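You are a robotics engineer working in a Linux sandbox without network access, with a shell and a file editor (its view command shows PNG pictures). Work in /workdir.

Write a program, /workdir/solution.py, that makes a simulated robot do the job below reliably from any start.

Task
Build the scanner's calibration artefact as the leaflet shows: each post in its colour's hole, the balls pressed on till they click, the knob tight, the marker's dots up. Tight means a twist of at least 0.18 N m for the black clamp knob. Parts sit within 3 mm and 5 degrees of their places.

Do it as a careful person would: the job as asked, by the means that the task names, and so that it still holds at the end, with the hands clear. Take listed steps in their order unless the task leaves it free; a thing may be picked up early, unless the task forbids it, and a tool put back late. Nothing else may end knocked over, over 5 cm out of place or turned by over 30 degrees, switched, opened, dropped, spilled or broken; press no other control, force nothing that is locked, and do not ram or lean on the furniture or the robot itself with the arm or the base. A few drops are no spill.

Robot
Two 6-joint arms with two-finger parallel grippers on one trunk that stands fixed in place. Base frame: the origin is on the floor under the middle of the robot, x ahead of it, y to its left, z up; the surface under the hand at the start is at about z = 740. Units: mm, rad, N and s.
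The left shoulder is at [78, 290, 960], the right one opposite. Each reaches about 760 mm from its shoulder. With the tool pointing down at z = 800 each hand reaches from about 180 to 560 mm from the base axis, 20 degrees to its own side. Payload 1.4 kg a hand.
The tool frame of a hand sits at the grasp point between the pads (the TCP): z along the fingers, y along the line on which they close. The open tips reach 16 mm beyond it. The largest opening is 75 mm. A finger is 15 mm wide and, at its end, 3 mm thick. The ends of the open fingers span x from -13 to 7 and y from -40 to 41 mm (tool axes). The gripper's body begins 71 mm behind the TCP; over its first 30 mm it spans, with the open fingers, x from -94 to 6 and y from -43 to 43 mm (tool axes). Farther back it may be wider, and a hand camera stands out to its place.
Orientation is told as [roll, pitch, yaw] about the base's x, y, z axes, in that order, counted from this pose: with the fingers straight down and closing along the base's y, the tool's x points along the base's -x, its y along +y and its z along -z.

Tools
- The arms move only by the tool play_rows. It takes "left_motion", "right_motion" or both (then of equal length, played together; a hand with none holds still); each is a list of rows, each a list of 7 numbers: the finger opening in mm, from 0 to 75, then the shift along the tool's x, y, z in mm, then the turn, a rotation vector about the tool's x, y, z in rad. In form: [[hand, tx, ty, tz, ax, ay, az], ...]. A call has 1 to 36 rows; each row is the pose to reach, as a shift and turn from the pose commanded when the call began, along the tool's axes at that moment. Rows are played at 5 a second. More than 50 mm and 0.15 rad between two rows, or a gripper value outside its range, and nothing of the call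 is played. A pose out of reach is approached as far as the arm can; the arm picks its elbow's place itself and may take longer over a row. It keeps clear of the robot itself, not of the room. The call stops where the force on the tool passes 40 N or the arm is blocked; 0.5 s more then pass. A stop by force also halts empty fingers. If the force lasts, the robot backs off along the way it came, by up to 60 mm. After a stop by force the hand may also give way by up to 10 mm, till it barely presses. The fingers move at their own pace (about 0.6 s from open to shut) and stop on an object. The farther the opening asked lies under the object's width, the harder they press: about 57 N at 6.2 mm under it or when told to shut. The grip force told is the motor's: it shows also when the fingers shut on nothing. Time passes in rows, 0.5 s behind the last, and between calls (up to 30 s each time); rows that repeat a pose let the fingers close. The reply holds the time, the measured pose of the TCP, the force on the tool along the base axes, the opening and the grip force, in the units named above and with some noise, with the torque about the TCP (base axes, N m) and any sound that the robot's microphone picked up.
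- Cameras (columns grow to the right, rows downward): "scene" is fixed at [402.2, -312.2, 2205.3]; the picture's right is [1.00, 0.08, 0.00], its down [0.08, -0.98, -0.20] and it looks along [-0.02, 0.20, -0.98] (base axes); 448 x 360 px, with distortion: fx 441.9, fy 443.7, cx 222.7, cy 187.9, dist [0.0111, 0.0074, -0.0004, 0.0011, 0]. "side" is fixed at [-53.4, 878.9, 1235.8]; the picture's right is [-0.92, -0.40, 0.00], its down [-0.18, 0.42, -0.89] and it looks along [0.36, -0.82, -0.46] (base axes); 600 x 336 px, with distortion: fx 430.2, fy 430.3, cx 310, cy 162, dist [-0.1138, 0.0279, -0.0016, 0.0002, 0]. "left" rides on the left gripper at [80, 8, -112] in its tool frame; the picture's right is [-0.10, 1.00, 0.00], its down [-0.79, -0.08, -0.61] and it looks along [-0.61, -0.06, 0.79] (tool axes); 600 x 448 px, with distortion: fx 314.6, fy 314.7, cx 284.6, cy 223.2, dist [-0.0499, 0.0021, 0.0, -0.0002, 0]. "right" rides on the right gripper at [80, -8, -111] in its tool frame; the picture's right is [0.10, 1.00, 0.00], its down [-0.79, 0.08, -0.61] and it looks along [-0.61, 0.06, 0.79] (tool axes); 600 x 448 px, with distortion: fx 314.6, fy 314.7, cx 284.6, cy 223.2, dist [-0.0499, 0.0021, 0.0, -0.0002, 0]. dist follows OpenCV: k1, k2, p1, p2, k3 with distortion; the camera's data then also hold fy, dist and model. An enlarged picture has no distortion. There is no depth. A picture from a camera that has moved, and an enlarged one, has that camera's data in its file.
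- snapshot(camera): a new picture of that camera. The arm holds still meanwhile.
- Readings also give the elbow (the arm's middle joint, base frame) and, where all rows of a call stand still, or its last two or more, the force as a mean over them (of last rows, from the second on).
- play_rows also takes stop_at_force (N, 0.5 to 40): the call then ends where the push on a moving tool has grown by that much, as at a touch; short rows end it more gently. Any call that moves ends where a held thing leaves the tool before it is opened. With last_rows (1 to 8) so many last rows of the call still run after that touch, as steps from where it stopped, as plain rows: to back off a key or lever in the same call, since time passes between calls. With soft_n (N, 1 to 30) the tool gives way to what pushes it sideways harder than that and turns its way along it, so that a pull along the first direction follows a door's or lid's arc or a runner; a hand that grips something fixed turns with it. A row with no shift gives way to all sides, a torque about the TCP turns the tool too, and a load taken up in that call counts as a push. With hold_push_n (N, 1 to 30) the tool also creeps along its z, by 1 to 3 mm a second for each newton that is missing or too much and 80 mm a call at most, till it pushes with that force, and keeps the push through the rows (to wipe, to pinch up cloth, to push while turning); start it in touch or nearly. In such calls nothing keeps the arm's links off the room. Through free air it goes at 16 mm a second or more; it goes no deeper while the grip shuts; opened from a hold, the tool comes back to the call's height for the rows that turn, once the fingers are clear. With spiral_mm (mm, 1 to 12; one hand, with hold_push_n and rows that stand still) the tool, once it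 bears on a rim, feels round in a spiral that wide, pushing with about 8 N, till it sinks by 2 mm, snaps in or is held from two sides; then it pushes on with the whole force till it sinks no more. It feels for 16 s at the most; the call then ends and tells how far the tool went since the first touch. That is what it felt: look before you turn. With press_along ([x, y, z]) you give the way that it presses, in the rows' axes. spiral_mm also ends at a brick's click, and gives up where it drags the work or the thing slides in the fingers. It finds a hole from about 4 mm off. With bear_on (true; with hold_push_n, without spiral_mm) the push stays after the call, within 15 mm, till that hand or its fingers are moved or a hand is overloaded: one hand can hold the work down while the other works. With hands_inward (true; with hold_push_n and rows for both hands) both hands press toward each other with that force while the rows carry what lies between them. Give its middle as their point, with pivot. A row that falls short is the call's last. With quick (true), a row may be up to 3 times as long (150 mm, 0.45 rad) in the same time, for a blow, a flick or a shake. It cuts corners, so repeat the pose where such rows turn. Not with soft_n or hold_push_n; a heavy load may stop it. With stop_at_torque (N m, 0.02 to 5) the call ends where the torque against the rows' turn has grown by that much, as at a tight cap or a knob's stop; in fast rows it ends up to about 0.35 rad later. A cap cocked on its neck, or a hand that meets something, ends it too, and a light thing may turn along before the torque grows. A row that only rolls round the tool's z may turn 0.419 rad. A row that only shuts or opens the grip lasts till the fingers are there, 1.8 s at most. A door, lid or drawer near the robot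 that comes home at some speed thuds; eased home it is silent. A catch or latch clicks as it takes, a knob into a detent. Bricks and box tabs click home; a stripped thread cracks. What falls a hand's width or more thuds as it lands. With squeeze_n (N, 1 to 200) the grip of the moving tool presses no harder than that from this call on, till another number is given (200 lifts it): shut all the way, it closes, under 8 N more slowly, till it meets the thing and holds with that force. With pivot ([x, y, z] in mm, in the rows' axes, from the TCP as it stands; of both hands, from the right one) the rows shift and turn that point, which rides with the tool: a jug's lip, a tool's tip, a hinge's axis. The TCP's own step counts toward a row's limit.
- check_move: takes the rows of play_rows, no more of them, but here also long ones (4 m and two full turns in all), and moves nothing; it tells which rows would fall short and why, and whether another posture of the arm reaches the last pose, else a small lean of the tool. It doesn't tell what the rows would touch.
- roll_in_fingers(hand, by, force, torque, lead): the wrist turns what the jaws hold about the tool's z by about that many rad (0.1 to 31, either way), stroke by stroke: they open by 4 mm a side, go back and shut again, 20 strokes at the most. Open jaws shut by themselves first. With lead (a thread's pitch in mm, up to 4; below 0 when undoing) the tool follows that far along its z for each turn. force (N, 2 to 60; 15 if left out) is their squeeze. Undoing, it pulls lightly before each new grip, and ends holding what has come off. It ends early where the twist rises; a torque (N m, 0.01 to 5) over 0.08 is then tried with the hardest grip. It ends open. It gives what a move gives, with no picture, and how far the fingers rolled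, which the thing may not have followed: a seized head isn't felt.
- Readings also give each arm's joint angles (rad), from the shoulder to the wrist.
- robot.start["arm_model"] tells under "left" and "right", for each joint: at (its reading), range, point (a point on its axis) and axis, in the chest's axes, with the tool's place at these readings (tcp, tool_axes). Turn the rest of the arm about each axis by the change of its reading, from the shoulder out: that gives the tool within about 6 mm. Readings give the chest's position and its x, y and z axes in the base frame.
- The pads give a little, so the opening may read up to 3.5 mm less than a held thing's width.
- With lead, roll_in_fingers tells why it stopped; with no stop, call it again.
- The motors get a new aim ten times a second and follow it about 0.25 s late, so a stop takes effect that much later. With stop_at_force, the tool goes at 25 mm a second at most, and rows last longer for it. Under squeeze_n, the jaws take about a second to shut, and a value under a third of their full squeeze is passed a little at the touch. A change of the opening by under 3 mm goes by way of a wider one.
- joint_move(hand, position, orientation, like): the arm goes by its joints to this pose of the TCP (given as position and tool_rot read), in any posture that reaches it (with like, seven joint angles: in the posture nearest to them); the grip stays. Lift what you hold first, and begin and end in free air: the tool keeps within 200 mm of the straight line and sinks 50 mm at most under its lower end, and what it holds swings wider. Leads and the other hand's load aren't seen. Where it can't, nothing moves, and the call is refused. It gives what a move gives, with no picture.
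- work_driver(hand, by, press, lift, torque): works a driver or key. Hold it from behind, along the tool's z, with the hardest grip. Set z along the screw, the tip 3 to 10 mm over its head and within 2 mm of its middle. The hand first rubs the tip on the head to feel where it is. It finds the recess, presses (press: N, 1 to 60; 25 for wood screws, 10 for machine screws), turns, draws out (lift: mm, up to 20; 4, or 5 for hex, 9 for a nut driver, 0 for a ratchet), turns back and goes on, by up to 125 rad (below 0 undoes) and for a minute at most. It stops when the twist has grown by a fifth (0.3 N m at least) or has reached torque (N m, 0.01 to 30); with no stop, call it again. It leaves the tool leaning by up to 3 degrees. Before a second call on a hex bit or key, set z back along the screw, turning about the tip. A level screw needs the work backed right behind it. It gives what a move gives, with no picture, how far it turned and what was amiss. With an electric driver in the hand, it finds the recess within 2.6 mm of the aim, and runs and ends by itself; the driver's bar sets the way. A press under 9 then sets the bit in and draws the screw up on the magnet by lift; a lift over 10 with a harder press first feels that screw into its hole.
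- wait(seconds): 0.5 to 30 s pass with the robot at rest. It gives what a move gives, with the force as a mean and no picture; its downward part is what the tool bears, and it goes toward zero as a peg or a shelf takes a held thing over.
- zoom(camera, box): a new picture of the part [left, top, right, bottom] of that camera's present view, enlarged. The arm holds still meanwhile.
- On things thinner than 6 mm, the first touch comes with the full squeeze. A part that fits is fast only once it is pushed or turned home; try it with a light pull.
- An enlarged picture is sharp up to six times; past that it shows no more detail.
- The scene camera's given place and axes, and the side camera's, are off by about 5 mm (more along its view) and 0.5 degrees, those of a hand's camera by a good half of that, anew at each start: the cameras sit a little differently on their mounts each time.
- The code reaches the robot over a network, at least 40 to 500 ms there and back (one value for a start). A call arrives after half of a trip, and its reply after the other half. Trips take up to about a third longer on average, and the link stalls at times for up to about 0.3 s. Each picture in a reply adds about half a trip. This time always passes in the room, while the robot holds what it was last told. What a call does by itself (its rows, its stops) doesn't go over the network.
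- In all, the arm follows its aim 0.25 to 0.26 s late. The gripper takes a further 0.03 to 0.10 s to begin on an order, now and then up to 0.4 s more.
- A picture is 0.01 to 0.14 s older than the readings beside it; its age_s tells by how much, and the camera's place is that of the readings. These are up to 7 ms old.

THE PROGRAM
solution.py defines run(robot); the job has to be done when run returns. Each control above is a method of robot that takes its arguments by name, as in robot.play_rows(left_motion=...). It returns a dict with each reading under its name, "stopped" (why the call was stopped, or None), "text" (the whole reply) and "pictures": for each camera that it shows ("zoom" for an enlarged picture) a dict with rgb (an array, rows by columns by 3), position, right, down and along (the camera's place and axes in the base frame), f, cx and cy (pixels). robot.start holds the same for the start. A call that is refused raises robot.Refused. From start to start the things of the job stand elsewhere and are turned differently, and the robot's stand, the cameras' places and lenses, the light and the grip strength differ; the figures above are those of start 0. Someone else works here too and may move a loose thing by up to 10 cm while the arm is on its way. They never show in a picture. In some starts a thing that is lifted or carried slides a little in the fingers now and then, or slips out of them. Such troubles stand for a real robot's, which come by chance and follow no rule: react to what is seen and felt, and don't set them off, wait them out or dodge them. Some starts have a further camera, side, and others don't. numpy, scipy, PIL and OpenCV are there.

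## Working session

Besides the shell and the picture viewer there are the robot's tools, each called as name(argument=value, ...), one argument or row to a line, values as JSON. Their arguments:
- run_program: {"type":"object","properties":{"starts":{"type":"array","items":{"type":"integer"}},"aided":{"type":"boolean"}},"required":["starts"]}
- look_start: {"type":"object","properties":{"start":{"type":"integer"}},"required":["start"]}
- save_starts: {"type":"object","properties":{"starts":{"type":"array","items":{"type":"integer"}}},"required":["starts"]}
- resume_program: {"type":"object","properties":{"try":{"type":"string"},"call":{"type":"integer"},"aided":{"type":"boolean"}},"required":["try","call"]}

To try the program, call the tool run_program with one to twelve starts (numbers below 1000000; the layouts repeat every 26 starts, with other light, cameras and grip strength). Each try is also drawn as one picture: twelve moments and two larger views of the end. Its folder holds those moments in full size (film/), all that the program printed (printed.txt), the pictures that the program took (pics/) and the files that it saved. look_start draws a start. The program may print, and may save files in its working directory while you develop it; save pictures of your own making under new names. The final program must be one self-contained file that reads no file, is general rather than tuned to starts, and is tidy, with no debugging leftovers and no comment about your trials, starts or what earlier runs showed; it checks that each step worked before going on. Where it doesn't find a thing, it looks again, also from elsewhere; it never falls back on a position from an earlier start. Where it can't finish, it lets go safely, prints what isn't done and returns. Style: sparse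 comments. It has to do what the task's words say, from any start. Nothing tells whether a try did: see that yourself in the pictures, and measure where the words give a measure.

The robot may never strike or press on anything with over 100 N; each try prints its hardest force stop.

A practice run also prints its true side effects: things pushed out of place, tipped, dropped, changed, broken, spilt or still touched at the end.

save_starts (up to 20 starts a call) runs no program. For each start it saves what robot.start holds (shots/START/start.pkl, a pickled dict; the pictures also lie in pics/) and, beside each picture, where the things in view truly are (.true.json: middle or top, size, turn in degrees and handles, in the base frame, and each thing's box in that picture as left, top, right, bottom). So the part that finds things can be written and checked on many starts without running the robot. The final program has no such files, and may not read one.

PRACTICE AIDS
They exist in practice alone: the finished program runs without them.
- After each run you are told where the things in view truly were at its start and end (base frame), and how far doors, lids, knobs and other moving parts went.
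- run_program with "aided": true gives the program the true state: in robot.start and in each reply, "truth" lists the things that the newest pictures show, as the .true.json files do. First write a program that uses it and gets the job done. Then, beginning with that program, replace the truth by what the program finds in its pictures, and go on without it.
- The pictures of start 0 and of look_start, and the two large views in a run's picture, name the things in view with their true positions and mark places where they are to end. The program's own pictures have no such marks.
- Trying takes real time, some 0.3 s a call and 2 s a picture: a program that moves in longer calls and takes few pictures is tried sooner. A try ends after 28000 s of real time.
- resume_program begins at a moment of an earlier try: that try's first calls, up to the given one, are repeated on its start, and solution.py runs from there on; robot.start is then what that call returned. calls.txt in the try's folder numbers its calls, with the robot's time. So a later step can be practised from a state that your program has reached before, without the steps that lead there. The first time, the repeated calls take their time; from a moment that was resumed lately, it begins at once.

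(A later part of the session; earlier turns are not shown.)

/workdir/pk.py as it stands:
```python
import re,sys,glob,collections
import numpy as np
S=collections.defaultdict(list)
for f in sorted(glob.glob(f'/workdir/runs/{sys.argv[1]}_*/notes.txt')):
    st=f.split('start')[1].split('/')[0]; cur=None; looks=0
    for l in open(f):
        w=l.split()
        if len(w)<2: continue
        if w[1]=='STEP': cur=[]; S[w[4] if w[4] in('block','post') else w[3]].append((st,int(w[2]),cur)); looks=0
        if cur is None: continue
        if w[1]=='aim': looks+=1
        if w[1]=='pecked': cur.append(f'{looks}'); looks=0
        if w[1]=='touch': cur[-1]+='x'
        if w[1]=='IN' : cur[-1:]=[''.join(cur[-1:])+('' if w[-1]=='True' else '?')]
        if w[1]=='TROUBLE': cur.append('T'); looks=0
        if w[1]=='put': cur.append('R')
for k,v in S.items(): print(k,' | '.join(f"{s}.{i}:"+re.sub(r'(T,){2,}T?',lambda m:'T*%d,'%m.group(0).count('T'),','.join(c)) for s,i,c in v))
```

run_program(
  starts=[26,27,28,29,30,31,35,36,39,40,44,45],
  aided=true,
)

```text
start 26: the program ran to its end; ended at 2376 s after 1076 calls; force stops 0; side effects: none; picture: runs/028_start26/film.png
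truly, at the start (base frame, mm): artefact base middle [387.0, 62.0, 775.0], turned -94.0 degrees; long post middle [441.0, 364.0, 796.0], turned -84.0 degrees; medium post middle [432.0, 439.0, 785.0], turned -84.0 degrees; short post middle [223.0, 191.0, 766.0], turned -167.0 degrees; medium post middle [449.0, 290.0, 785.0], turned -84.0 degrees; short post middle [327.0, 466.0, 774.0], turned -66.0 degrees; large step block middle [233.0, 290.0, 754.0], turned -177.0 degrees; medium step block middle [200.0, 42.0, 746.0], turned -179.0 degrees; small step block middle [526.0, -32.0, 746.0], turned 35.0 degrees; dot marker block middle [316.0, -246.0, 759.0], turned 48.0 degrees; reference ball middle [242.0, -312.0, 766.0], turned -28.0 degrees; reference ball middle [197.0, -41.0, 758.0], turned 32.0 degrees; reference ball middle [481.0, -424.0, 758.0], turned -63.0 degrees; reference ball middle [416.0, -293.0, 766.0], turned -24.0 degrees; reference ball middle [435.0, -109.0, 758.0], turned -29.0 degrees; black clamp knob middle [212.0, 139.0, 752.0], turned -172.0 degrees
truly, at the end (base frame, mm): artefact base middle [387.0, 62.0, 775.0], turned -94.0 degrees; long post middle [445.0, 150.0, 797.0], turned -103.0 degrees; medium post middle [341.0, 157.0, 786.0], turned -132.0 degrees; short post middle [335.0, 77.0, 775.0], turned 159.0 degrees; medium post middle [440.0, 80.0, 786.0], turned -116.0 degrees; short post middle [390.0, 118.0, 775.0], turned -129.0 degrees; large step block middle [422.0, -3.0, 768.0], turned -94.0 degrees; medium step block middle [422.0, -3.0, 780.0], turned -94.0 degrees; small step block middle [422.0, -3.0, 792.0], turned 86.0 degrees; dot marker block middle [342.0, 3.0, 773.0], turned 86.0 degrees; reference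 ball middle [341.0, 158.0, 832.0], turned 118.0 degrees; reference ball middle [445.0, 150.0, 854.0], turned -18.0 degrees; reference ball middle [391.0, 118.0, 810.0], turned 8.0 degrees; reference ball middle [336.0, 78.0, 810.0], turned 32.0 degrees; reference ball middle [440.0, 80.0, 832.0], turned -5.0 degrees; black clamp knob middle [423.0, 9.0, 810.0], turned -139.0 degrees
0:181 1:109 2:73 3:173 4:35 5:38 6:56 7:43 8:65 9:49 10:39 11:35 12:43 13:54 14:40 The artefact is built.

start 27: the program ran to its end; ended at 2392 s after 1042 calls; force stops 0; side effects: none; picture: runs/028_start27/film.png
truly, at the start (base frame, mm): artefact base middle [349.0, -60.0, 775.0], turned -97.0 degrees; long post middle [486.0, 278.0, 796.0], turned -90.0 degrees; medium post middle [486.0, 353.0, 785.0], turned -90.0 degrees; short post middle [395.0, 324.0, 774.0], turned 38.0 degrees; medium post middle [486.0, 203.0, 785.0], turned -90.0 degrees; short post middle [269.0, 203.0, 774.0], turned -47.0 degrees; large step block middle [291.0, 365.0, 754.0], turned 88.0 degrees; medium step block middle [548.0, 223.0, 753.0], turned 112.0 degrees; small step block middle [543.0, -9.0, 746.0], turned 172.0 degrees; dot marker block middle [359.0, -414.0, 759.0], turned -93.0 degrees; reference ball middle [390.0, -315.0, 766.0], turned 156.0 degrees; reference ball middle [238.0, -337.0, 758.0], turned 26.0 degrees; reference ball middle [530.0, -158.0, 755.0], turned 59.0 degrees; reference ball middle [582.0, -336.0, 758.0], turned 101.0 degrees; reference ball middle [644.0, -349.0, 758.0], turned -6.0 degrees; black clamp knob middle [402.0, 103.0, 752.0], turned 173.0 degrees
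truly, at the end (base frame, mm): artefact base middle [349.0, -60.0, 775.0], turned -97.0 degrees; long post middle [412.0, 26.0, 797.0], turned -126.0 degrees; medium post middle [308.0, 38.0, 786.0], turned -156.0 degrees; short post middle [356.0, -3.0, 775.0], turned 0.0 degrees; medium post middle [403.0, -44.0, 786.0], turned -113.0 degrees; short post middle [299.0, -42.0, 775.0], turned -40.0 degrees; large step block middle [381.0, -126.0, 768.0], turned -97.0 degrees; medium step block middle [381.0, -126.0, 780.0], turned 83.0 degrees; small step block middle [381.0, -127.0, 792.0], turned -97.0 degrees; dot marker block middle [302.0, -117.0, 773.0], turned -7.0 degrees; reference ball middle [356.0, -4.0, 810.0], turned -151.0 degrees; reference ball middle [412.0, 26.0, 854.0], turned 16.0 degrees; reference ball middle [309.0, 38.0, 832.0], turned 22.0 degrees; reference ball middle [298.0, -42.0, 810.0], turned 154.0 degrees; reference ball middle [403.0, -44.0, 832.0], turned 32.0 degrees; black clamp knob middle [383.0, -114.0, 810.0], turned 94.0 degrees
0:59 1:56 2:89 3:215 4:95 5:40 6:36 7:36 8:34 9:69 10:41 11:36 12:47 13:58 14:88 The artefact is built.

start 28: the program ran to its end; ended at 2440 s after 1311 calls; force stops 1, the hardest at 40 N; side effects: ca ball0 is still touched; picture: runs/028_start28/film.png
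truly, at the start (base frame, mm): artefact base middle [464.0, 17.0, 775.0], turned -1.0 degrees; long post middle [482.0, 305.0, 796.0], turned -90.0 degrees; medium post middle [482.0, 380.0, 785.0], turned -90.0 degrees; short post middle [588.0, 198.0, 766.0], turned 112.0 degrees; medium post middle [482.0, 230.0, 785.0], turned -90.0 degrees; short post middle [453.0, 242.0, 774.0], turned 92.0 degrees; large step block middle [314.0, 250.0, 754.0], turned -164.0 degrees; medium step block middle [237.0, 377.0, 750.0], turned -84.0 degrees; small step block middle [287.0, -109.0, 746.0], turned -140.0 degrees; dot marker block middle [295.0, -374.0, 759.0], turned -100.0 degrees; reference ball middle [597.0, -202.0, 758.0], turned 138.0 degrees; reference ball middle [573.0, -134.0, 758.0], turned -105.0 degrees; reference ball middle [576.0, -275.0, 758.0], turned -6.0 degrees; reference ball middle [463.0, -99.0, 754.0], turned -26.0 degrees; reference ball middle [402.0, -332.0, 766.0], turned -38.0 degrees; black clamp knob middle [569.0, 305.0, 752.0], turned -32.0 degrees
truly, at the end (base frame, mm): artefact base middle [464.0, 17.0, 775.0], turned -1.0 degrees; long post middle [373.0, 70.0, 797.0], turned -124.0 degrees; medium post middle [443.0, 69.0, 786.0], turned -136.0 degrees; short post middle [450.0, -36.0, 775.0], turned 79.0 degrees; medium post middle [371.0, -33.0, 786.0], turned -122.0 degrees; short post middle [406.0, 18.0, 775.0], turned 75.0 degrees; large step block middle [526.0, 55.0, 768.0], turned 180.0 degrees; medium step block middle [527.0, 55.0, 780.0], turned 180.0 degrees; small step block middle [526.0, 55.0, 792.0], turned 0.0 degrees; dot marker block middle [343.0, -137.0, 751.0], turned 29.0 degrees; reference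 ball middle [449.0, -35.0, 810.0], turned 153.0 degrees; reference ball middle [573.0, -134.0, 758.0], turned -105.0 degrees; reference ball middle [407.0, 18.0, 810.0], turned 37.0 degrees; reference ball middle [463.0, -99.0, 754.0], turned -26.0 degrees; reference ball middle [402.0, -332.0, 766.0], turned -38.0 degrees; black clamp knob middle [271.0, -90.0, 752.0], turned -73.0 degrees
0:104 1:49 2:43 3:FAILED(StepCap) 4:FAILED(StepCap) 5:34 6:185 7:36 8:59 9:39 10:41 CAPPED after 9

start 29: the program ran to its end; ended at 2776 s after 1195 calls; force stops 0; side effects: ca ball3 is still touched; picture: runs/028_start29/film.png
truly, at the start (base frame, mm): artefact base middle [425.0, -23.0, 775.0], turned -90.0 degrees; long post middle [441.0, 277.0, 796.0], turned -88.0 degrees; medium post middle [438.0, 352.0, 785.0], turned -88.0 degrees; short post middle [186.0, 206.0, 766.0], turned 76.0 degrees; medium post middle [444.0, 202.0, 785.0], turned -88.0 degrees; short post middle [590.0, 349.0, 766.0], turned 77.0 degrees; large step block middle [525.0, 273.0, 751.0], turned 20.0 degrees; medium step block middle [215.0, 74.0, 746.0], turned 151.0 degrees; small step block middle [289.0, -484.0, 746.0], turned 149.0 degrees; dot marker block middle [217.0, -104.0, 751.0], turned 169.0 degrees; reference ball middle [388.0, -250.0, 766.0], turned 174.0 degrees; reference ball middle [562.0, -432.0, 758.0], turned 8.0 degrees; reference ball middle [317.0, -241.0, 766.0], turned 73.0 degrees; reference ball middle [370.0, -166.0, 755.0], turned -44.0 degrees; reference ball middle [271.0, -18.0, 758.0], turned 175.0 degrees; black clamp knob middle [415.0, 460.0, 752.0], turned 38.0 degrees
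truly, at the end (base frame, mm): artefact base middle [425.0, -23.0, 775.0], turned -90.0 degrees; long post middle [478.0, 69.0, 797.0], turned -118.0 degrees; medium post middle [373.0, 69.0, 786.0], turned -131.0 degrees; short post middle [373.0, -11.0, 775.0], turned 134.0 degrees; medium post middle [478.0, -1.0, 786.0], turned -106.0 degrees; short post middle [425.0, 34.0, 775.0], turned 49.0 degrees; large step block middle [465.0, -85.0, 768.0], turned -90.0 degrees; medium step block middle [465.0, -85.0, 780.0], turned -90.0 degrees; small step block middle [465.0, -86.0, 792.0], turned -90.0 degrees; dot marker block middle [385.0, -85.0, 773.0], turned 180.0 degrees; reference ball middle [477.0, -2.0, 832.0], turned -156.0 degrees; reference ball middle [426.0, 34.0, 810.0], turned 68.0 degrees; reference ball middle [373.0, 70.0, 832.0], turned 104.0 degrees; reference ball middle [270.0, -88.0, 754.0], turned 49.0 degrees; reference ball middle [373.0, -11.0, 810.0], turned -171.0 degrees; black clamp knob middle [465.0, -73.0, 810.0], turned -103.0 degrees
0:53 1:180 2:107 3:FAILED(StepCap) 4:37 5:42 6:59 7:54 8:36 9:38 10:42 11:41 12:43 13:38 CAPPED after 13

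start 30: the program ran to its end; ended at 1834 s after 994 calls; force stops 0; side effects: none; picture: runs/028_start30/film.png
truly, at the start (base frame, mm): artefact base middle [480.0, -47.0, 775.0], turned -89.0 degrees; long post middle [494.0, 286.0, 796.0], turned -89.0 degrees; medium post middle [492.0, 361.0, 785.0], turned -89.0 degrees; short post middle [229.0, 191.0, 766.0], turned 177.0 degrees; medium post middle [496.0, 211.0, 785.0], turned -89.0 degrees; short post middle [509.0, 106.0, 766.0], turned -135.0 degrees; large step block middle [265.0, 363.0, 754.0], turned 104.0 degrees; medium step block middle [285.0, -10.0, 746.0], turned 85.0 degrees; small step block middle [248.0, -312.0, 753.0], turned 179.0 degrees; dot marker block middle [251.0, -139.0, 751.0], turned 7.0 degrees; reference ball middle [565.0, -266.0, 758.0], turned 76.0 degrees; reference ball middle [437.0, -285.0, 766.0], turned -25.0 degrees; reference ball middle [383.0, -335.0, 766.0], turned 0.0 degrees; reference ball middle [428.0, -419.0, 766.0], turned -105.0 degrees; reference ball middle [569.0, -448.0, 758.0], turned 51.0 degrees; black clamp knob middle [541.0, 216.0, 760.0], turned -100.0 degrees
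truly, at the end (base frame, mm): artefact base middle [480.0, -47.0, 775.0], turned -89.0 degrees; long post middle [530.0, 45.0, 797.0], turned -117.0 degrees; medium post middle [532.0, -25.0, 786.0], turned -128.0 degrees; short post middle [428.0, -37.0, 775.0], turned 121.0 degrees; medium post middle [426.0, 43.0, 786.0], turned -101.0 degrees; short post middle [479.0, 10.0, 775.0], turned -149.0 degrees; large step block middle [521.0, -109.0, 768.0], turned 91.0 degrees; medium step block middle [521.0, -108.0, 780.0], turned 91.0 degrees; small step block middle [521.0, -109.0, 792.0], turned 91.0 degrees; dot marker block middle [441.0, -111.0, 773.0], turned -89.0 degrees; reference ball middle [531.0, -24.0, 832.0], turned 108.0 degrees; reference ball middle [531.0, 45.0, 854.0], turned 6.0 degrees; reference ball middle [427.0, 44.0, 832.0], turned 47.0 degrees; reference ball middle [428.0, -37.0, 810.0], turned -58.0 degrees; reference ball middle [479.0, 10.0, 810.0], turned 98.0 degrees; black clamp knob middle [521.0, -97.0, 813.0], turned 58.0 degrees
0:119 1:49 2:51 3:239 4:37 5:66 6:61 7:48 8:36 9:40 10:45 11:34 12:45 13:35 14:39 The artefact is built.

start 31: the program ran to its end; ended at 2087 s after 1028 calls; force stops 0; side effects: none; picture: runs/028_start31/film.png
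truly, at the start (base frame, mm): artefact base middle [426.0, 20.0, 775.0], turned -81.0 degrees; long post middle [482.0, 305.0, 796.0], turned -90.0 degrees; medium post middle [482.0, 380.0, 785.0], turned -90.0 degrees; short post middle [585.0, 174.0, 766.0], turned 163.0 degrees; medium post middle [482.0, 230.0, 785.0], turned -90.0 degrees; short post middle [631.0, 365.0, 766.0], turned 25.0 degrees; large step block middle [260.0, 198.0, 754.0], turned 152.0 degrees; medium step block middle [250.0, -130.0, 746.0], turned -81.0 degrees; small step block middle [501.0, -183.0, 754.0], turned -136.0 degrees; dot marker block middle [335.0, -486.0, 751.0], turned 22.0 degrees; reference ball middle [242.0, 89.0, 758.0], turned -33.0 degrees; reference ball middle [565.0, -76.0, 758.0], turned -104.0 degrees; reference ball middle [221.0, -266.0, 758.0], turned -145.0 degrees; reference ball middle [328.0, -152.0, 758.0], turned 97.0 degrees; reference ball middle [467.0, -299.0, 766.0], turned -26.0 degrees; black clamp knob middle [344.0, 472.0, 752.0], turned 62.0 degrees
truly, at the end (base frame, mm): artefact base middle [426.0, 20.0, 775.0], turned -81.0 degrees; long post middle [462.0, 119.0, 797.0], turned -111.0 degrees; medium post middle [473.0, 51.0, 786.0], turned -139.0 degrees; short post middle [416.0, 77.0, 775.0], turned 144.0 degrees; medium post middle [359.0, 103.0, 786.0], turned -125.0 degrees; short post middle [372.0, 23.0, 775.0], turned -10.0 degrees; large step block middle [475.0, -34.0, 768.0], turned 99.0 degrees; medium step block middle [475.0, -34.0, 780.0], turned -81.0 degrees; small step block middle [475.0, -34.0, 792.0], turned -81.0 degrees; dot marker block middle [396.0, -47.0, 773.0], turned 99.0 degrees; reference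 ball middle [360.0, 103.0, 832.0], turned 21.0 degrees; reference ball middle [416.0, 76.0, 810.0], turned -79.0 degrees; reference ball middle [462.0, 120.0, 854.0], turned 135.0 degrees; reference ball middle [473.0, 51.0, 832.0], turned 122.0 degrees; reference ball middle [373.0, 23.0, 810.0], turned 27.0 degrees; black clamp knob middle [474.0, -22.0, 811.0], turned 136.0 degrees
0:224 1:58 2:46 3:200 4:50 5:45 6:34 7:43 8:33 9:51 10:39 11:37 12:44 13:33 14:46 The artefact is built.

start 35: the program ran to its end; ended at 2442 s after 1167 calls; force stops 0; side effects: none; picture: runs/028_start35/film.png
truly, at the start (base frame, mm): artefact base middle [551.0, 61.0, 775.0], turned -97.0 degrees; long post middle [552.0, 339.0, 796.0], turned -92.0 degrees; medium post middle [555.0, 414.0, 785.0], turned -92.0 degrees; short post middle [479.0, 246.0, 774.0], turned 71.0 degrees; medium post middle [550.0, 265.0, 785.0], turned -92.0 degrees; short post middle [444.0, 229.0, 774.0], turned -144.0 degrees; large step block middle [350.0, 238.0, 754.0], turned 79.0 degrees; medium step block middle [470.0, 550.0, 746.0], turned -11.0 degrees; small step block middle [372.0, -86.0, 746.0], turned -40.0 degrees; dot marker block middle [546.0, -431.0, 751.0], turned 36.0 degrees; reference ball middle [566.0, -226.0, 766.0], turned -147.0 degrees; reference ball middle [368.0, -220.0, 766.0], turned -81.0 degrees; reference ball middle [661.0, -357.0, 758.0], turned 163.0 degrees; reference ball middle [494.0, -100.0, 758.0], turned 97.0 degrees; reference ball middle [314.0, -466.0, 754.0], turned -27.0 degrees; black clamp knob middle [299.0, 36.0, 752.0], turned 19.0 degrees
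truly, at the end (base frame, mm): artefact base middle [551.0, 61.0, 775.0], turned -97.0 degrees; long post middle [614.0, 146.0, 797.0], turned -99.0 degrees; medium post middle [511.0, 158.0, 786.0], turned -114.0 degrees; short post middle [558.0, 117.0, 775.0], turned 66.0 degrees; medium post middle [605.0, 76.0, 786.0], turned -115.0 degrees; short post middle [501.0, 79.0, 775.0], turned -168.0 degrees; large step block middle [583.0, -6.0, 768.0], turned 83.0 degrees; medium step block middle [583.0, -6.0, 780.0], turned 83.0 degrees; small step block middle [378.0, -82.0, 746.0], turned 31.0 degrees; dot marker block middle [504.0, 4.0, 773.0], turned -97.0 degrees; reference ball middle [566.0, -226.0, 766.0], turned -147.0 degrees; reference ball middle [368.0, -220.0, 766.0], turned -81.0 degrees; reference ball middle [661.0, -357.0, 758.0], turned 163.0 degrees; reference ball middle [558.0, 117.0, 810.0], turned 119.0 degrees; reference ball middle [314.0, -466.0, 754.0], turned -27.0 degrees; black clamp knob middle [299.0, 36.0, 752.0], turned 19.0 degrees
0:163 1:161 2:FAILED(StepCap) 4:136 5:57 6:84 7:112 8:39 9:55 10:48 CAPPED after 9

start 36: the program ran to its end; ended at 2054 s after 1006 calls; force stops 0; side effects: none; picture: runs/028_start36/film.png
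truly, at the start (base frame, mm): artefact base middle [420.0, -122.0, 775.0], turned -17.0 degrees; long post middle [482.0, 205.0, 796.0], turned -90.0 degrees; medium post middle [482.0, 280.0, 785.0], turned -90.0 degrees; short post middle [517.0, 205.0, 774.0], turned 5.0 degrees; medium post middle [482.0, 130.0, 785.0], turned -90.0 degrees; short post middle [322.0, 51.0, 766.0], turned 0.0 degrees; large step block middle [239.0, 255.0, 751.0], turned -79.0 degrees; medium step block middle [348.0, 273.0, 754.0], turned -98.0 degrees; small step block middle [598.0, -327.0, 746.0], turned -148.0 degrees; dot marker block middle [379.0, -272.0, 757.0], turned 15.0 degrees; reference ball middle [299.0, -585.0, 758.0], turned 73.0 degrees; reference ball middle [657.0, -529.0, 758.0], turned -160.0 degrees; reference ball middle [481.0, -367.0, 766.0], turned -169.0 degrees; reference ball middle [262.0, -199.0, 755.0], turned 20.0 degrees; reference ball middle [240.0, -471.0, 758.0], turned -106.0 degrees; black clamp knob middle [556.0, 56.0, 752.0], turned 90.0 degrees
truly, at the end (base frame, mm): artefact base middle [420.0, -121.0, 775.0], turned -17.0 degrees; long post middle [346.0, -45.0, 797.0], turned -137.0 degrees; medium post middle [317.0, -145.0, 786.0], turned -135.0 degrees; short post middle [393.0, -168.0, 775.0], turned 34.0 degrees; medium post middle [413.0, -65.0, 786.0], turned -106.0 degrees; short post middle [365.0, -105.0, 775.0], turned -16.0 degrees; large step block middle [490.0, -101.0, 768.0], turned 164.0 degrees; medium step block middle [490.0, -100.0, 780.0], turned 164.0 degrees; small step block middle [490.0, -101.0, 792.0], turned 163.0 degrees; dot marker block middle [468.0, -177.0, 773.0], turned -17.0 degrees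; reference ball middle [393.0, -168.0, 810.0], turned 118.0 degrees; reference ball middle [317.0, -146.0, 832.0], turned -104.0 degrees; reference ball middle [365.0, -106.0, 810.0], turned -111.0 degrees; reference ball middle [346.0, -46.0, 854.0], turned -176.0 degrees; reference ball middle [413.0, -66.0, 832.0], turned -91.0 degrees; black clamp knob middle [479.0, -97.0, 810.0], turned 13.0 degrees
0:59 1:98 2:48 3:197 4:40 5:59 6:113 7:41 8:38 9:37 10:46 11:30 12:39 13:39 14:77 The artefact is built.

start 39: the program ran to its end; ended at 1748 s after 887 calls; force stops 0; side effects: none; picture: runs/028_start39/film.png
truly, at the start (base frame, mm): artefact base middle [461.0, 25.0, 775.0], turned -76.0 degrees; long post middle [484.0, 307.0, 796.0], turned -89.0 degrees; medium post middle [482.0, 382.0, 785.0], turned -89.0 degrees; short post middle [426.0, 410.0, 774.0], turned 119.0 degrees; medium post middle [486.0, 232.0, 785.0], turned -89.0 degrees; short post middle [469.0, 340.0, 774.0], turned -112.0 degrees; large step block middle [556.0, 444.0, 751.0], turned 165.0 degrees; medium step block middle [324.0, 399.0, 754.0], turned -19.0 degrees; small step block middle [338.0, -349.0, 754.0], turned -61.0 degrees; dot marker block middle [269.0, -58.0, 751.0], turned -16.0 degrees; reference ball middle [294.0, -129.0, 758.0], turned 73.0 degrees; reference ball middle [447.0, -418.0, 766.0], turned -151.0 degrees; reference ball middle [417.0, -148.0, 758.0], turned -127.0 degrees; reference ball middle [604.0, -190.0, 758.0], turned -30.0 degrees; reference ball middle [534.0, -393.0, 766.0], turned 124.0 degrees; black clamp knob middle [399.0, 354.0, 760.0], turned 130.0 degrees
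truly, at the end (base frame, mm): artefact base middle [461.0, 25.0, 775.0], turned -76.0 degrees; long post middle [489.0, 128.0, 797.0], turned -106.0 degrees; medium post middle [506.0, 60.0, 786.0], turned -135.0 degrees; short post middle [447.0, 80.0, 775.0], turned 72.0 degrees; medium post middle [389.0, 102.0, 786.0], turned -106.0 degrees; short post middle [408.0, 24.0, 775.0], turned -157.0 degrees; large step block middle [515.0, -24.0, 768.0], turned 104.0 degrees; medium step block middle [515.0, -24.0, 780.0], turned -76.0 degrees; small step block middle [515.0, -25.0, 792.0], turned 107.0 degrees; dot marker block middle [438.0, -45.0, 773.0], turned -75.0 degrees; reference ball middle [506.0, 60.0, 832.0], turned 103.0 degrees; reference ball middle [447.0, 80.0, 810.0], turned -91.0 degrees; reference ball middle [489.0, 127.0, 854.0], turned -98.0 degrees; reference ball middle [389.0, 102.0, 832.0], turned 13.0 degrees; reference ball middle [407.0, 24.0, 810.0], turned -177.0 degrees; black clamp knob middle [512.0, -13.0, 813.0], turned -88.0 degrees
0:49 1:45 2:52 3:205 4:65 5:43 6:36 7:43 8:34 9:44 10:59 11:37 12:48 13:45 14:42 The artefact is built.

start 40: the program ran to its end; ended at 2605 s after 1168 calls; force stops 0; side effects: none; picture: runs/028_start40/film.png
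truly, at the start (base frame, mm): artefact base middle [507.0, -66.0, 775.0], turned -97.0 degrees; long post middle [532.0, 205.0, 796.0], turned -90.0 degrees; medium post middle [532.0, 280.0, 785.0], turned -90.0 degrees; short post middle [649.0, 6.0, 766.0], turned -24.0 degrees; medium post middle [532.0, 130.0, 785.0], turned -90.0 degrees; short post middle [419.0, 380.0, 748.0], turned -1.0 degrees; large step block middle [340.0, 337.0, 753.0], turned 55.0 degrees; medium step block middle [347.0, 12.0, 746.0], turned 153.0 degrees; small step block middle [553.0, -367.0, 754.0], turned 77.0 degrees; dot marker block middle [314.0, -177.0, 751.0], turned 59.0 degrees; reference ball middle [544.0, -469.0, 766.0], turned 93.0 degrees; reference ball middle [446.0, -487.0, 766.0], turned -106.0 degrees; reference ball middle [594.0, -249.0, 758.0], turned -16.0 degrees; reference ball middle [640.0, -53.0, 758.0], turned 158.0 degrees; reference ball middle [451.0, -321.0, 766.0], turned 62.0 degrees; black clamp knob middle [524.0, 356.0, 752.0], turned 135.0 degrees
truly, at the end (base frame, mm): artefact base middle [507.0, -66.0, 775.0], turned -97.0 degrees; long post middle [569.0, 19.0, 797.0], turned -96.0 degrees; medium post middle [351.0, -178.0, 777.0], turned -151.0 degrees; short post middle [513.0, -10.0, 775.0], turned 0.0 degrees; medium post middle [466.0, 31.0, 786.0], turned -112.0 degrees; short post middle [457.0, -48.0, 775.0], turned -67.0 degrees; large step block middle [539.0, -133.0, 768.0], turned 83.0 degrees; medium step block middle [539.0, -133.0, 780.0], turned -97.0 degrees; small step block middle [539.0, -133.0, 792.0], turned 83.0 degrees; dot marker block middle [459.0, -124.0, 773.0], turned -7.0 degrees; reference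 ball middle [544.0, -469.0, 766.0], turned 93.0 degrees; reference ball middle [446.0, -487.0, 766.0], turned -106.0 degrees; reference ball middle [594.0, -249.0, 758.0], turned -16.0 degrees; reference ball middle [640.0, -53.0, 758.0], turned 158.0 degrees; reference ball middle [451.0, -321.0, 766.0], turned 61.0 degrees; black clamp knob middle [541.0, -121.0, 815.0], turned 136.0 degrees
0:80 1:34 2:38 3:FAILED(StepCap) 4:38 5:90 6:77 7:FAILED(StepCap) 8:38 9:98 CAPPED after 8

start 44: the program ran to its end; ended at 2217 s after 928 calls; force stops 0; side effects: ca ball4 is still touched; picture: runs/028_start44/film.png
truly, at the start (base frame, mm): artefact base middle [337.0, 50.0, 775.0], turned 180.0 degrees; long post middle [478.0, 304.0, 796.0], turned -88.0 degrees; medium post middle [475.0, 379.0, 785.0], turned -88.0 degrees; short post middle [577.0, 303.0, 766.0], turned -41.0 degrees; medium post middle [481.0, 229.0, 785.0], turned -88.0 degrees; short post middle [514.0, 479.0, 748.0], turned -180.0 degrees; large step block middle [306.0, 451.0, 751.0], turned 31.0 degrees; medium step block middle [560.0, 210.0, 751.0], turned 176.0 degrees; small step block middle [344.0, -87.0, 746.0], turned -83.0 degrees; dot marker block middle [323.0, -191.0, 758.0], turned 4.0 degrees; reference ball middle [268.0, -115.0, 758.0], turned -146.0 degrees; reference ball middle [228.0, -305.0, 758.0], turned -159.0 degrees; reference ball middle [464.0, -388.0, 766.0], turned -70.0 degrees; reference ball middle [301.0, -290.0, 766.0], turned 61.0 degrees; reference ball middle [577.0, -53.0, 758.0], turned 144.0 degrees; black clamp knob middle [518.0, 304.0, 760.0], turned 13.0 degrees
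truly, at the end (base frame, mm): artefact base middle [337.0, 50.0, 775.0], turned 180.0 degrees; long post middle [429.0, -2.0, 797.0], turned -131.0 degrees; medium post middle [359.0, -2.0, 786.0], turned -146.0 degrees; short post middle [394.0, 50.0, 775.0], turned -71.0 degrees; medium post middle [429.0, 102.0, 786.0], turned -104.0 degrees; short post middle [372.0, -96.0, 748.0], turned 178.0 degrees; large step block middle [275.0, 10.0, 768.0], turned 0.0 degrees; medium step block middle [275.0, 10.0, 780.0], turned 180.0 degrees; small step block middle [275.0, 10.0, 792.0], turned -1.0 degrees; dot marker block middle [275.0, 90.0, 773.0], turned 0.0 degrees; reference ball middle [359.0, -2.0, 832.0], turned -129.0 degrees; reference ball middle [228.0, -305.0, 758.0], turned -159.0 degrees; reference ball middle [395.0, 50.0, 810.0], turned -10.0 degrees; reference ball middle [301.0, -290.0, 766.0], turned 61.0 degrees; reference ball middle [430.0, 103.0, 851.0], turned 160.0 degrees; black clamp knob middle [287.0, 10.0, 813.0], turned -67.0 degrees
0:60 1:43 2:46 3:100 4:33 5:37 6:FAILED(StepCap) 7:46 8:37 9:91 10:44 12:40 CAPPED after 11

start 45: the program ran to its end; ended at 2390 s after 1233 calls; force stops 0; side effects: ca post0 is still touched; picture: runs/028_start45/film.png
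truly, at the start (base frame, mm): artefact base middle [531.0, -6.0, 775.0], turned 93.0 degrees; long post middle [543.0, 312.0, 796.0], turned -91.0 degrees; medium post middle [545.0, 387.0, 785.0], turned -91.0 degrees; short post middle [592.0, 325.0, 774.0], turned -42.0 degrees; medium post middle [542.0, 237.0, 785.0], turned -91.0 degrees; short post middle [304.0, 28.0, 766.0], turned -160.0 degrees; large step block middle [351.0, 468.0, 751.0], turned 141.0 degrees; medium step block middle [271.0, 307.0, 746.0], turned 90.0 degrees; small step block middle [377.0, -491.0, 746.0], turned 158.0 degrees; dot marker block middle [566.0, -394.0, 759.0], turned -15.0 degrees; reference ball middle [434.0, -206.0, 766.0], turned 24.0 degrees; reference ball middle [322.0, -142.0, 758.0], turned 172.0 degrees; reference ball middle [342.0, -302.0, 766.0], turned 87.0 degrees; reference ball middle [669.0, -237.0, 758.0], turned -88.0 degrees; reference ball middle [389.0, -118.0, 758.0], turned 102.0 degrees; black clamp knob middle [442.0, 308.0, 760.0], turned -126.0 degrees
truly, at the end (base frame, mm): artefact base middle [531.0, -6.0, 775.0], turned 93.0 degrees; long post middle [484.0, -100.0, 807.0], turned -131.0 degrees; medium post middle [589.0, -95.0, 786.0], turned -163.0 degrees; short post middle [589.0, 167.0, 766.0], turned -1.0 degrees; medium post middle [480.0, -31.0, 786.0], turned -119.0 degrees; short post middle [534.0, -63.0, 775.0], turned -156.0 degrees; large step block middle [488.0, 54.0, 768.0], turned 93.0 degrees; medium step block middle [488.0, 54.0, 780.0], turned 93.0 degrees; small step block middle [559.0, -18.0, 768.0], turned -151.0 degrees; dot marker block middle [329.0, 142.0, 751.0], turned -174.0 degrees; reference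 ball middle [434.0, -206.0, 766.0], turned 24.0 degrees; reference ball middle [322.0, -142.0, 758.0], turned 172.0 degrees; reference ball middle [342.0, -302.0, 766.0], turned 87.0 degrees; reference ball middle [669.0, -237.0, 758.0], turned -88.0 degrees; reference ball middle [389.0, -118.0, 758.0], turned 102.0 degrees; black clamp knob middle [443.0, 309.0, 760.0], turned -126.0 degrees
0:117 1:44 2:FAILED(StepCap) 4:FAILED(StepCap) 5:72 6:FAILED(StepCap) 7:44 8:66 CAPPED after 5
```

```bash
cd /workdir; for s in 26 30 31 39 44 29 40; do echo == $s; grep "turning\|stroke\|PLACED\|TROUBLE\|STEP [34]" runs/028_start$s/notes.txt | awk '/STEP 3/{f=1} /STEP 4/{f=0} f' | python3 -c "
import sys,re
o=''
for l in sys.stdin:
    n=[float(x) for x in re.findall(r'-?\d+\.?\d*',l)]
    if 'PLACED' in l: o+=f' [{n[2]:.0f},{n[3]:.0f},{n[4]:.1f}]'
    elif 'stroke' in l: o+=f' {n[1]:.0f}'+('T' if 'torque grew' in l else 'S' if 'stopped' in l else '')+f'({n[5]:.2f})'
    else: o+=' '+re.sub(r' +',' ',l.strip())[:60]
print(o)
"; done
```

```text
== 26
 [401] STEP 3 knob 19.70 min [434] turning left [ 72. -144. 6.] [0,-0,6.8] 215(0.00) [0,0,5.2] 215(0.02) [0,0,4.6] 215(0.06) [0,0,4.0] 215(-0.02) [1,2,1.6] 216(0.05) [1,2,0.8] 215(0.03) [1,2,0.6] 216(0.05) [1,2,-0.2] 216(0.03) [1,2,-0.5] 216(0.05) [1,2,-0.9] 215(0.12) [0,1,-0.8] 134S(-0.08) [1,2,-1.6] 7T(-0.68) [0,0,-0.2] 97S(-0.11) [-0,-0,0.5] 76T(-0.34) [0,1,-1.2] 6T(-0.45) [-0,-1,3.6]
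== 30
 [264] STEP 3 knob 13.30 min [328] turning right [108. -54. 18.] [1,0,7.3] 162(0.07) [-1,-0,4.0] 3T(-0.10) [0,0,5.1] 162(0.00) [0,0,4.6] 11T(-0.13) [0,0,4.6] 8T(-0.08) [0,0,4.5] 161(0.08) [0,0,4.2] 22T(-0.14) [0,0,4.0] 8T(-0.11) [0,0,4.0] 162(0.05) [-1,-1,1.6] 16T(-0.10) [0,0,3.5] 12T(-0.09) [0,0,3.6] 162(0.02) [0,0,3.1] 162(0.11) [0,-1,3.8] 11T(-0.06) [0,0,2.7] 162(0.07) [0,0,2.1] 9T(-0.10) [-0,0,2.0] 14T(-0.11) [-0,1,1.4]
== 31
 [367] STEP 3 knob 16.60 min [407] turning right [144. -72. 12.] [-1,-0,4.1] 216(0.02) [-3,-1,1.7] 9T(-0.12) [-0,0,4.2] 216(0.06) [-1,0,3.4] 216(0.08) [-0,0,3.1] 215(-0.02) [-0,0,2.4] 26T(-0.15) [-0,0,2.4] 216(0.07) [-0,0,1.4] 216(0.01) [-1,-0,0.2] 215(0.01) [-1,1,-0.1] 215(0.01) [-1,1,-0.6] 11T(-0.12) [-2,1,-1.4] 216(-0.01) [-1,1,-1.0] 10T(-0.11) [-0,0,-1.0] 23T(-0.14) [0,-0,0.0]
== 39
 [181] STEP 3 knob 10.20 min [262] turning right [ 96. -36. 36.] [-0,0,6.0] 131(0.10) [1,-1,5.8] 131(0.08) [0,0,5.2] 131(0.06) [0,-0,4.8] 131(0.11) [1,-0,4.5] 131(0.06) [0,0,4.0] 132(0.01) [0,-0,3.7] 132(0.08) [1,-0,3.3] 132(0.08) [0,0,2.9] 131(0.12) [1,-0,2.6] 10T(-0.13) [0,0,2.6] 15T(-0.13) [-0,-0,2.8]
== 44
 [190] STEP 3 knob 11.10 min [225] turning left [ 60. -162. 0.] [-0,1,5.1] 222(0.08) [1,2,3.7] 221(0.02) [1,1,3.8] 7T(-0.13) [1,2,2.6] 221(0.04) [1,2,1.6] 221(0.07) [1,2,0.8] 212T(-0.10) [1,2,1.4] 8T(-0.12) [2,1,-0.0]
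== 29
 [378] STEP 3 knob 18.70 min [428] turning right [138. -78. 6.] [0,0,6.0] 215(0.04) [-0,0,4.7] 215(0.04) [-0,0,4.3] 216(0.01) [-0,0,3.4] 215(-0.01) [-0,0,3.0] 216(0.03) [-0,0,2.2] 215(0.02) [-0,0,1.5] 215(0.05) [-1,0,0.2] 216(0.01) [-2,1,-0.8] 215(0.00) [-2,1,-1.8] 215(0.04) [-2,1,-2.2] 214(0.35) [-2,1,-2.1] 112T(-0.06) [-1,0,-1.5] 116T(-0.20) [-2,1,-2.1] 116T(-0.18) [-2,1,-2.1] 213(0.44) [-1,1,-1.8] 213(0.50) [-2,1,-2.2] 213(0.52) [-2,1,-2.1] 6T(-0.45) [-1,1,-1.7] 121S(-0.08) [-2,1,-2.3] 89S(-0.08) [-2,1,-2.2] 170S(-0.10) [680] TROUBLE Trouble('the knob does not get tight') [([465. [683] turning right [138. -78. 6.] [-0,-0,0.8] 9T(-0.29) [-0,-0,0.3] 119S(-0.13) [-2,1,-1.8] 7T(-0.27) [-1,1,-1.6] 122S(-0.06) [-2,1,-1.9] 6T(-0.32)
== 40
 [190] STEP 3 knob 11.00 min [452] TROUBLE Trouble('the knob does not go in') [([541.0, - [492] turning right [102. -60. 18.] [-0,1,4.7] 7T(-0.13) [0,0,5.7] 5T(-0.10) [0,0,5.7] 161(0.07) [0,0,5.2] 5T(-0.09) [0,0,5.2] 4T(-0.10) [0,0,5.1] 162(0.03)
```

```bash
cd /workdir && python3 pk.py 028; grep -h "TROUBLE" runs/028_*/notes.txt | sed 's/.*TROUBLE //; s/) \[.*//' | sort | uniq -c | sort -rn | cut -c1-110; grep -c "ADRIFT" runs/028_*/notes.txt | cut -d: -f2 | tr '\n' ' '; grep -h "SYNC" runs/028_*/notes.txt | cut -c1-170 | head
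```

```text
block 26.0:T*2,3x,1x,1x,4 | 26.1:4x,3 | 26.2:4x,2 | 27.0:3 | 27.1:4 | 27.2:T*3,2 | 28.0:4x,3 | 28.1:3 | 28.2:3 | 29.0:2 | 29.1:3x,1x,2x,2x,1x,1x,3x,2x,3 | 29.2:3x,2x,2x,2x,2 | 30.0:R,3x,3 | 30.1:4 | 30.2:4 | 31.0:2x,2x,1x,3x,3x,3 | 31.1:3 | 31.2:3 | 35.0:T,4x,1x,4 | 35.1:R,T,R,4 | 35.2:4x,4x,1x,4x,3x,4x,R | 36.0:3 | 36.1:4x,2 | 36.2:2x,1 | 39.0:2 | 39.1:3 | 39.2:3 | 40.0:R,3 | 40.1:2 | 40.2:2 | 44.0:3 | 44.1:2 | 44.2:4 | 45.0:T,3x,2x,2 | 45.1:2 | 45.2:4x,4x,3x,4x,3x,2x,4x,2x,R
knob 26.3:3 | 27.3:4 | 28.3:T,3x,3x,2x,1x,2x,2x,4x,2x,2x,4x,4x,4x,T,R,3x,R | 29.3:4,T | 30.3:4x,1 | 31.3:3 | 36.3:3 | 39.3:4x,4 | 40.3:4x,1x,1x,2x,2x,3x,2x,2x,2x,2x,3x,3x,T,4 | 44.3:3
marker 26.4:2 | 27.4:3x,2 | 28.4:2x,4x,3x,4?,4x,1x,4x,3x,R | 29.4:2 | 30.4:3 | 31.4:4 | 35.4:T,R,T,R,T,2 | 36.4:2 | 39.4:2x,1x,1 | 40.4:2 | 44.4:2 | 45.4:R,2x,2x,1x,3x,3x,R
post 26.5:2 | 26.6:2x,1x,1 | 26.7:2 | 26.8:2x,1x,1x,1 | 26.9:2x,1 | 27.5:2 | 27.6:2 | 27.7:2 | 27.8:2 | 27.9:2x,2x,1 | 28.5:2 | 28.6:2x,1x,1x,3x,1x,2x,1x,2x,2x,3 | 28.7:2 | 28.8:2x,2 | 28.9:2 | 29.5:2 | 29.6:T,2 | 29.7:2x,1 | 29.8:2 | 29.9:2 | 30.5:3x,2 | 30.6:2x,1x,1 | 30.7:3 | 30.8:2 | 30.9:2 | 31.5:2 | 31.6:2 | 31.7:2x,1 | 31.8:2 | 31.9:2x,2 | 35.5:2x,2 | 35.6:2x,1x,2x,2 | 35.7:2x,1x,1x,2x,2 | 35.8:2 | 35.9:4 | 36.5:2x,1x,1 | 36.6:2x,2x,2x,2 | 36.7:3 | 36.8:2 | 36.9:2 | 39.5:2 | 39.6:2 | 39.7:2x,1 | 39.8:2 | 39.9:2x,1 | 40.5:T*2,2 | 40.6:T,R,2 | 40.7:3x,1x,2x,1x,3x,2x,3x,2x,3x,2x,3x,R | 40.8:2 | 40.9:2x,1x,2x,1x,1 | 44.5:2 | 44.6:R,T*11, | 44.7:2x,1 | 44.8:2 | 44.9:3x,2x,3 | 45.5:2x,1x,2 | 45.6:4x,3x,1x,3x,4x,1x,4x,3x,2x,1x,1x,R | 45.7:3 | 45.8:R,3 | 45.9:2
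ball 26.10:2 | 26.11:2 | 26.12:2 | 26.13:4 | 26.14:2 | 27.10:2 | 27.11:2 | 27.12:2 | 27.13:R,2 | 27.14:R,R,2 | 28.10:2 | 28.11:2 | 29.10:2 | 29.11:2 | 29.12:2 | 29.13:2 | 29.14: | 30.10:2 | 30.11:2 | 30.12:3 | 30.13:2 | 30.14:2 | 31.10:2 | 31.11:2 | 31.12:2 | 31.13:2 | 31.14:2 | 35.10:3 | 35.11: | 36.10:2 | 36.11:2 | 36.12:2 | 36.13:2 | 36.14:R,R,2 | 39.10:T,2 | 39.11:2 | 39.12:4 | 39.13:2 | 39.14:2 | 40.10: | 44.10:2 | 44.12:2 | 44.13:
     11 Lost('no grip takes the red post to its place'
      3 Trouble('the fingers missed the red post'
      3 Trouble('the arm fell short'
      2 Trouble('the marker is far from its place'
      2 Trouble('the knob does not go in'
      1 Trouble('the knob does not get tight'
      1 Trouble('the fingers missed the grey block'
      1 Trouble('the fingers missed the green block'
      1 Trouble('the fingers missed the ball'
      1 Trouble('stopped in row 11 (right hand): the held thing left the tool; the commanded pose is now the m
      1 Lost('the orange block is not where it was'
      1 Lost('the marker is not where it was'
      1 Lost('the knob is not where it was'
      1 Lost('the grey block is not where it was'
      1 Lost('the green block has slipped out'
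5 12 6 3 13 10 21 15 5 6 16 11 [27] SYNC MOVED [-0.19 -0.26  0.6   0.17 -0.07 -0.31]
[222] SYNC MOVED [-0.31  0.13 -0.78  0.13 -0.06 -0.08]
[404] SYNC MOVED [-0.32  0.29 -0.72  0.14 -0.29 -0.49]
[937] SYNC MOVED [-0.27  0.41 -0.87  0.18 -0.17 -0.16]
[27] SYNC MOVED [-0.21 -0.26  0.71  0.06 -0.06 -0.09]
[41] SYNC MOVED [-0.23  0.06 -0.61 -0.09  0.01 -0.  ]
[168] SYNC MOVED [-0.22  0.09 -0.78  0.51  0.23  0.47]
[296] SYNC MOVED [-0.13 -0.09  0.65  0.13  0.07  0.33]
[483] SYNC MOVED [ 0.01 -0.08  0.64  0.13 -0.1   0.18]
[770] SYNC MOVED [-0.37  0.16 -0.64  0.48 -0.17  0.2 ]
```

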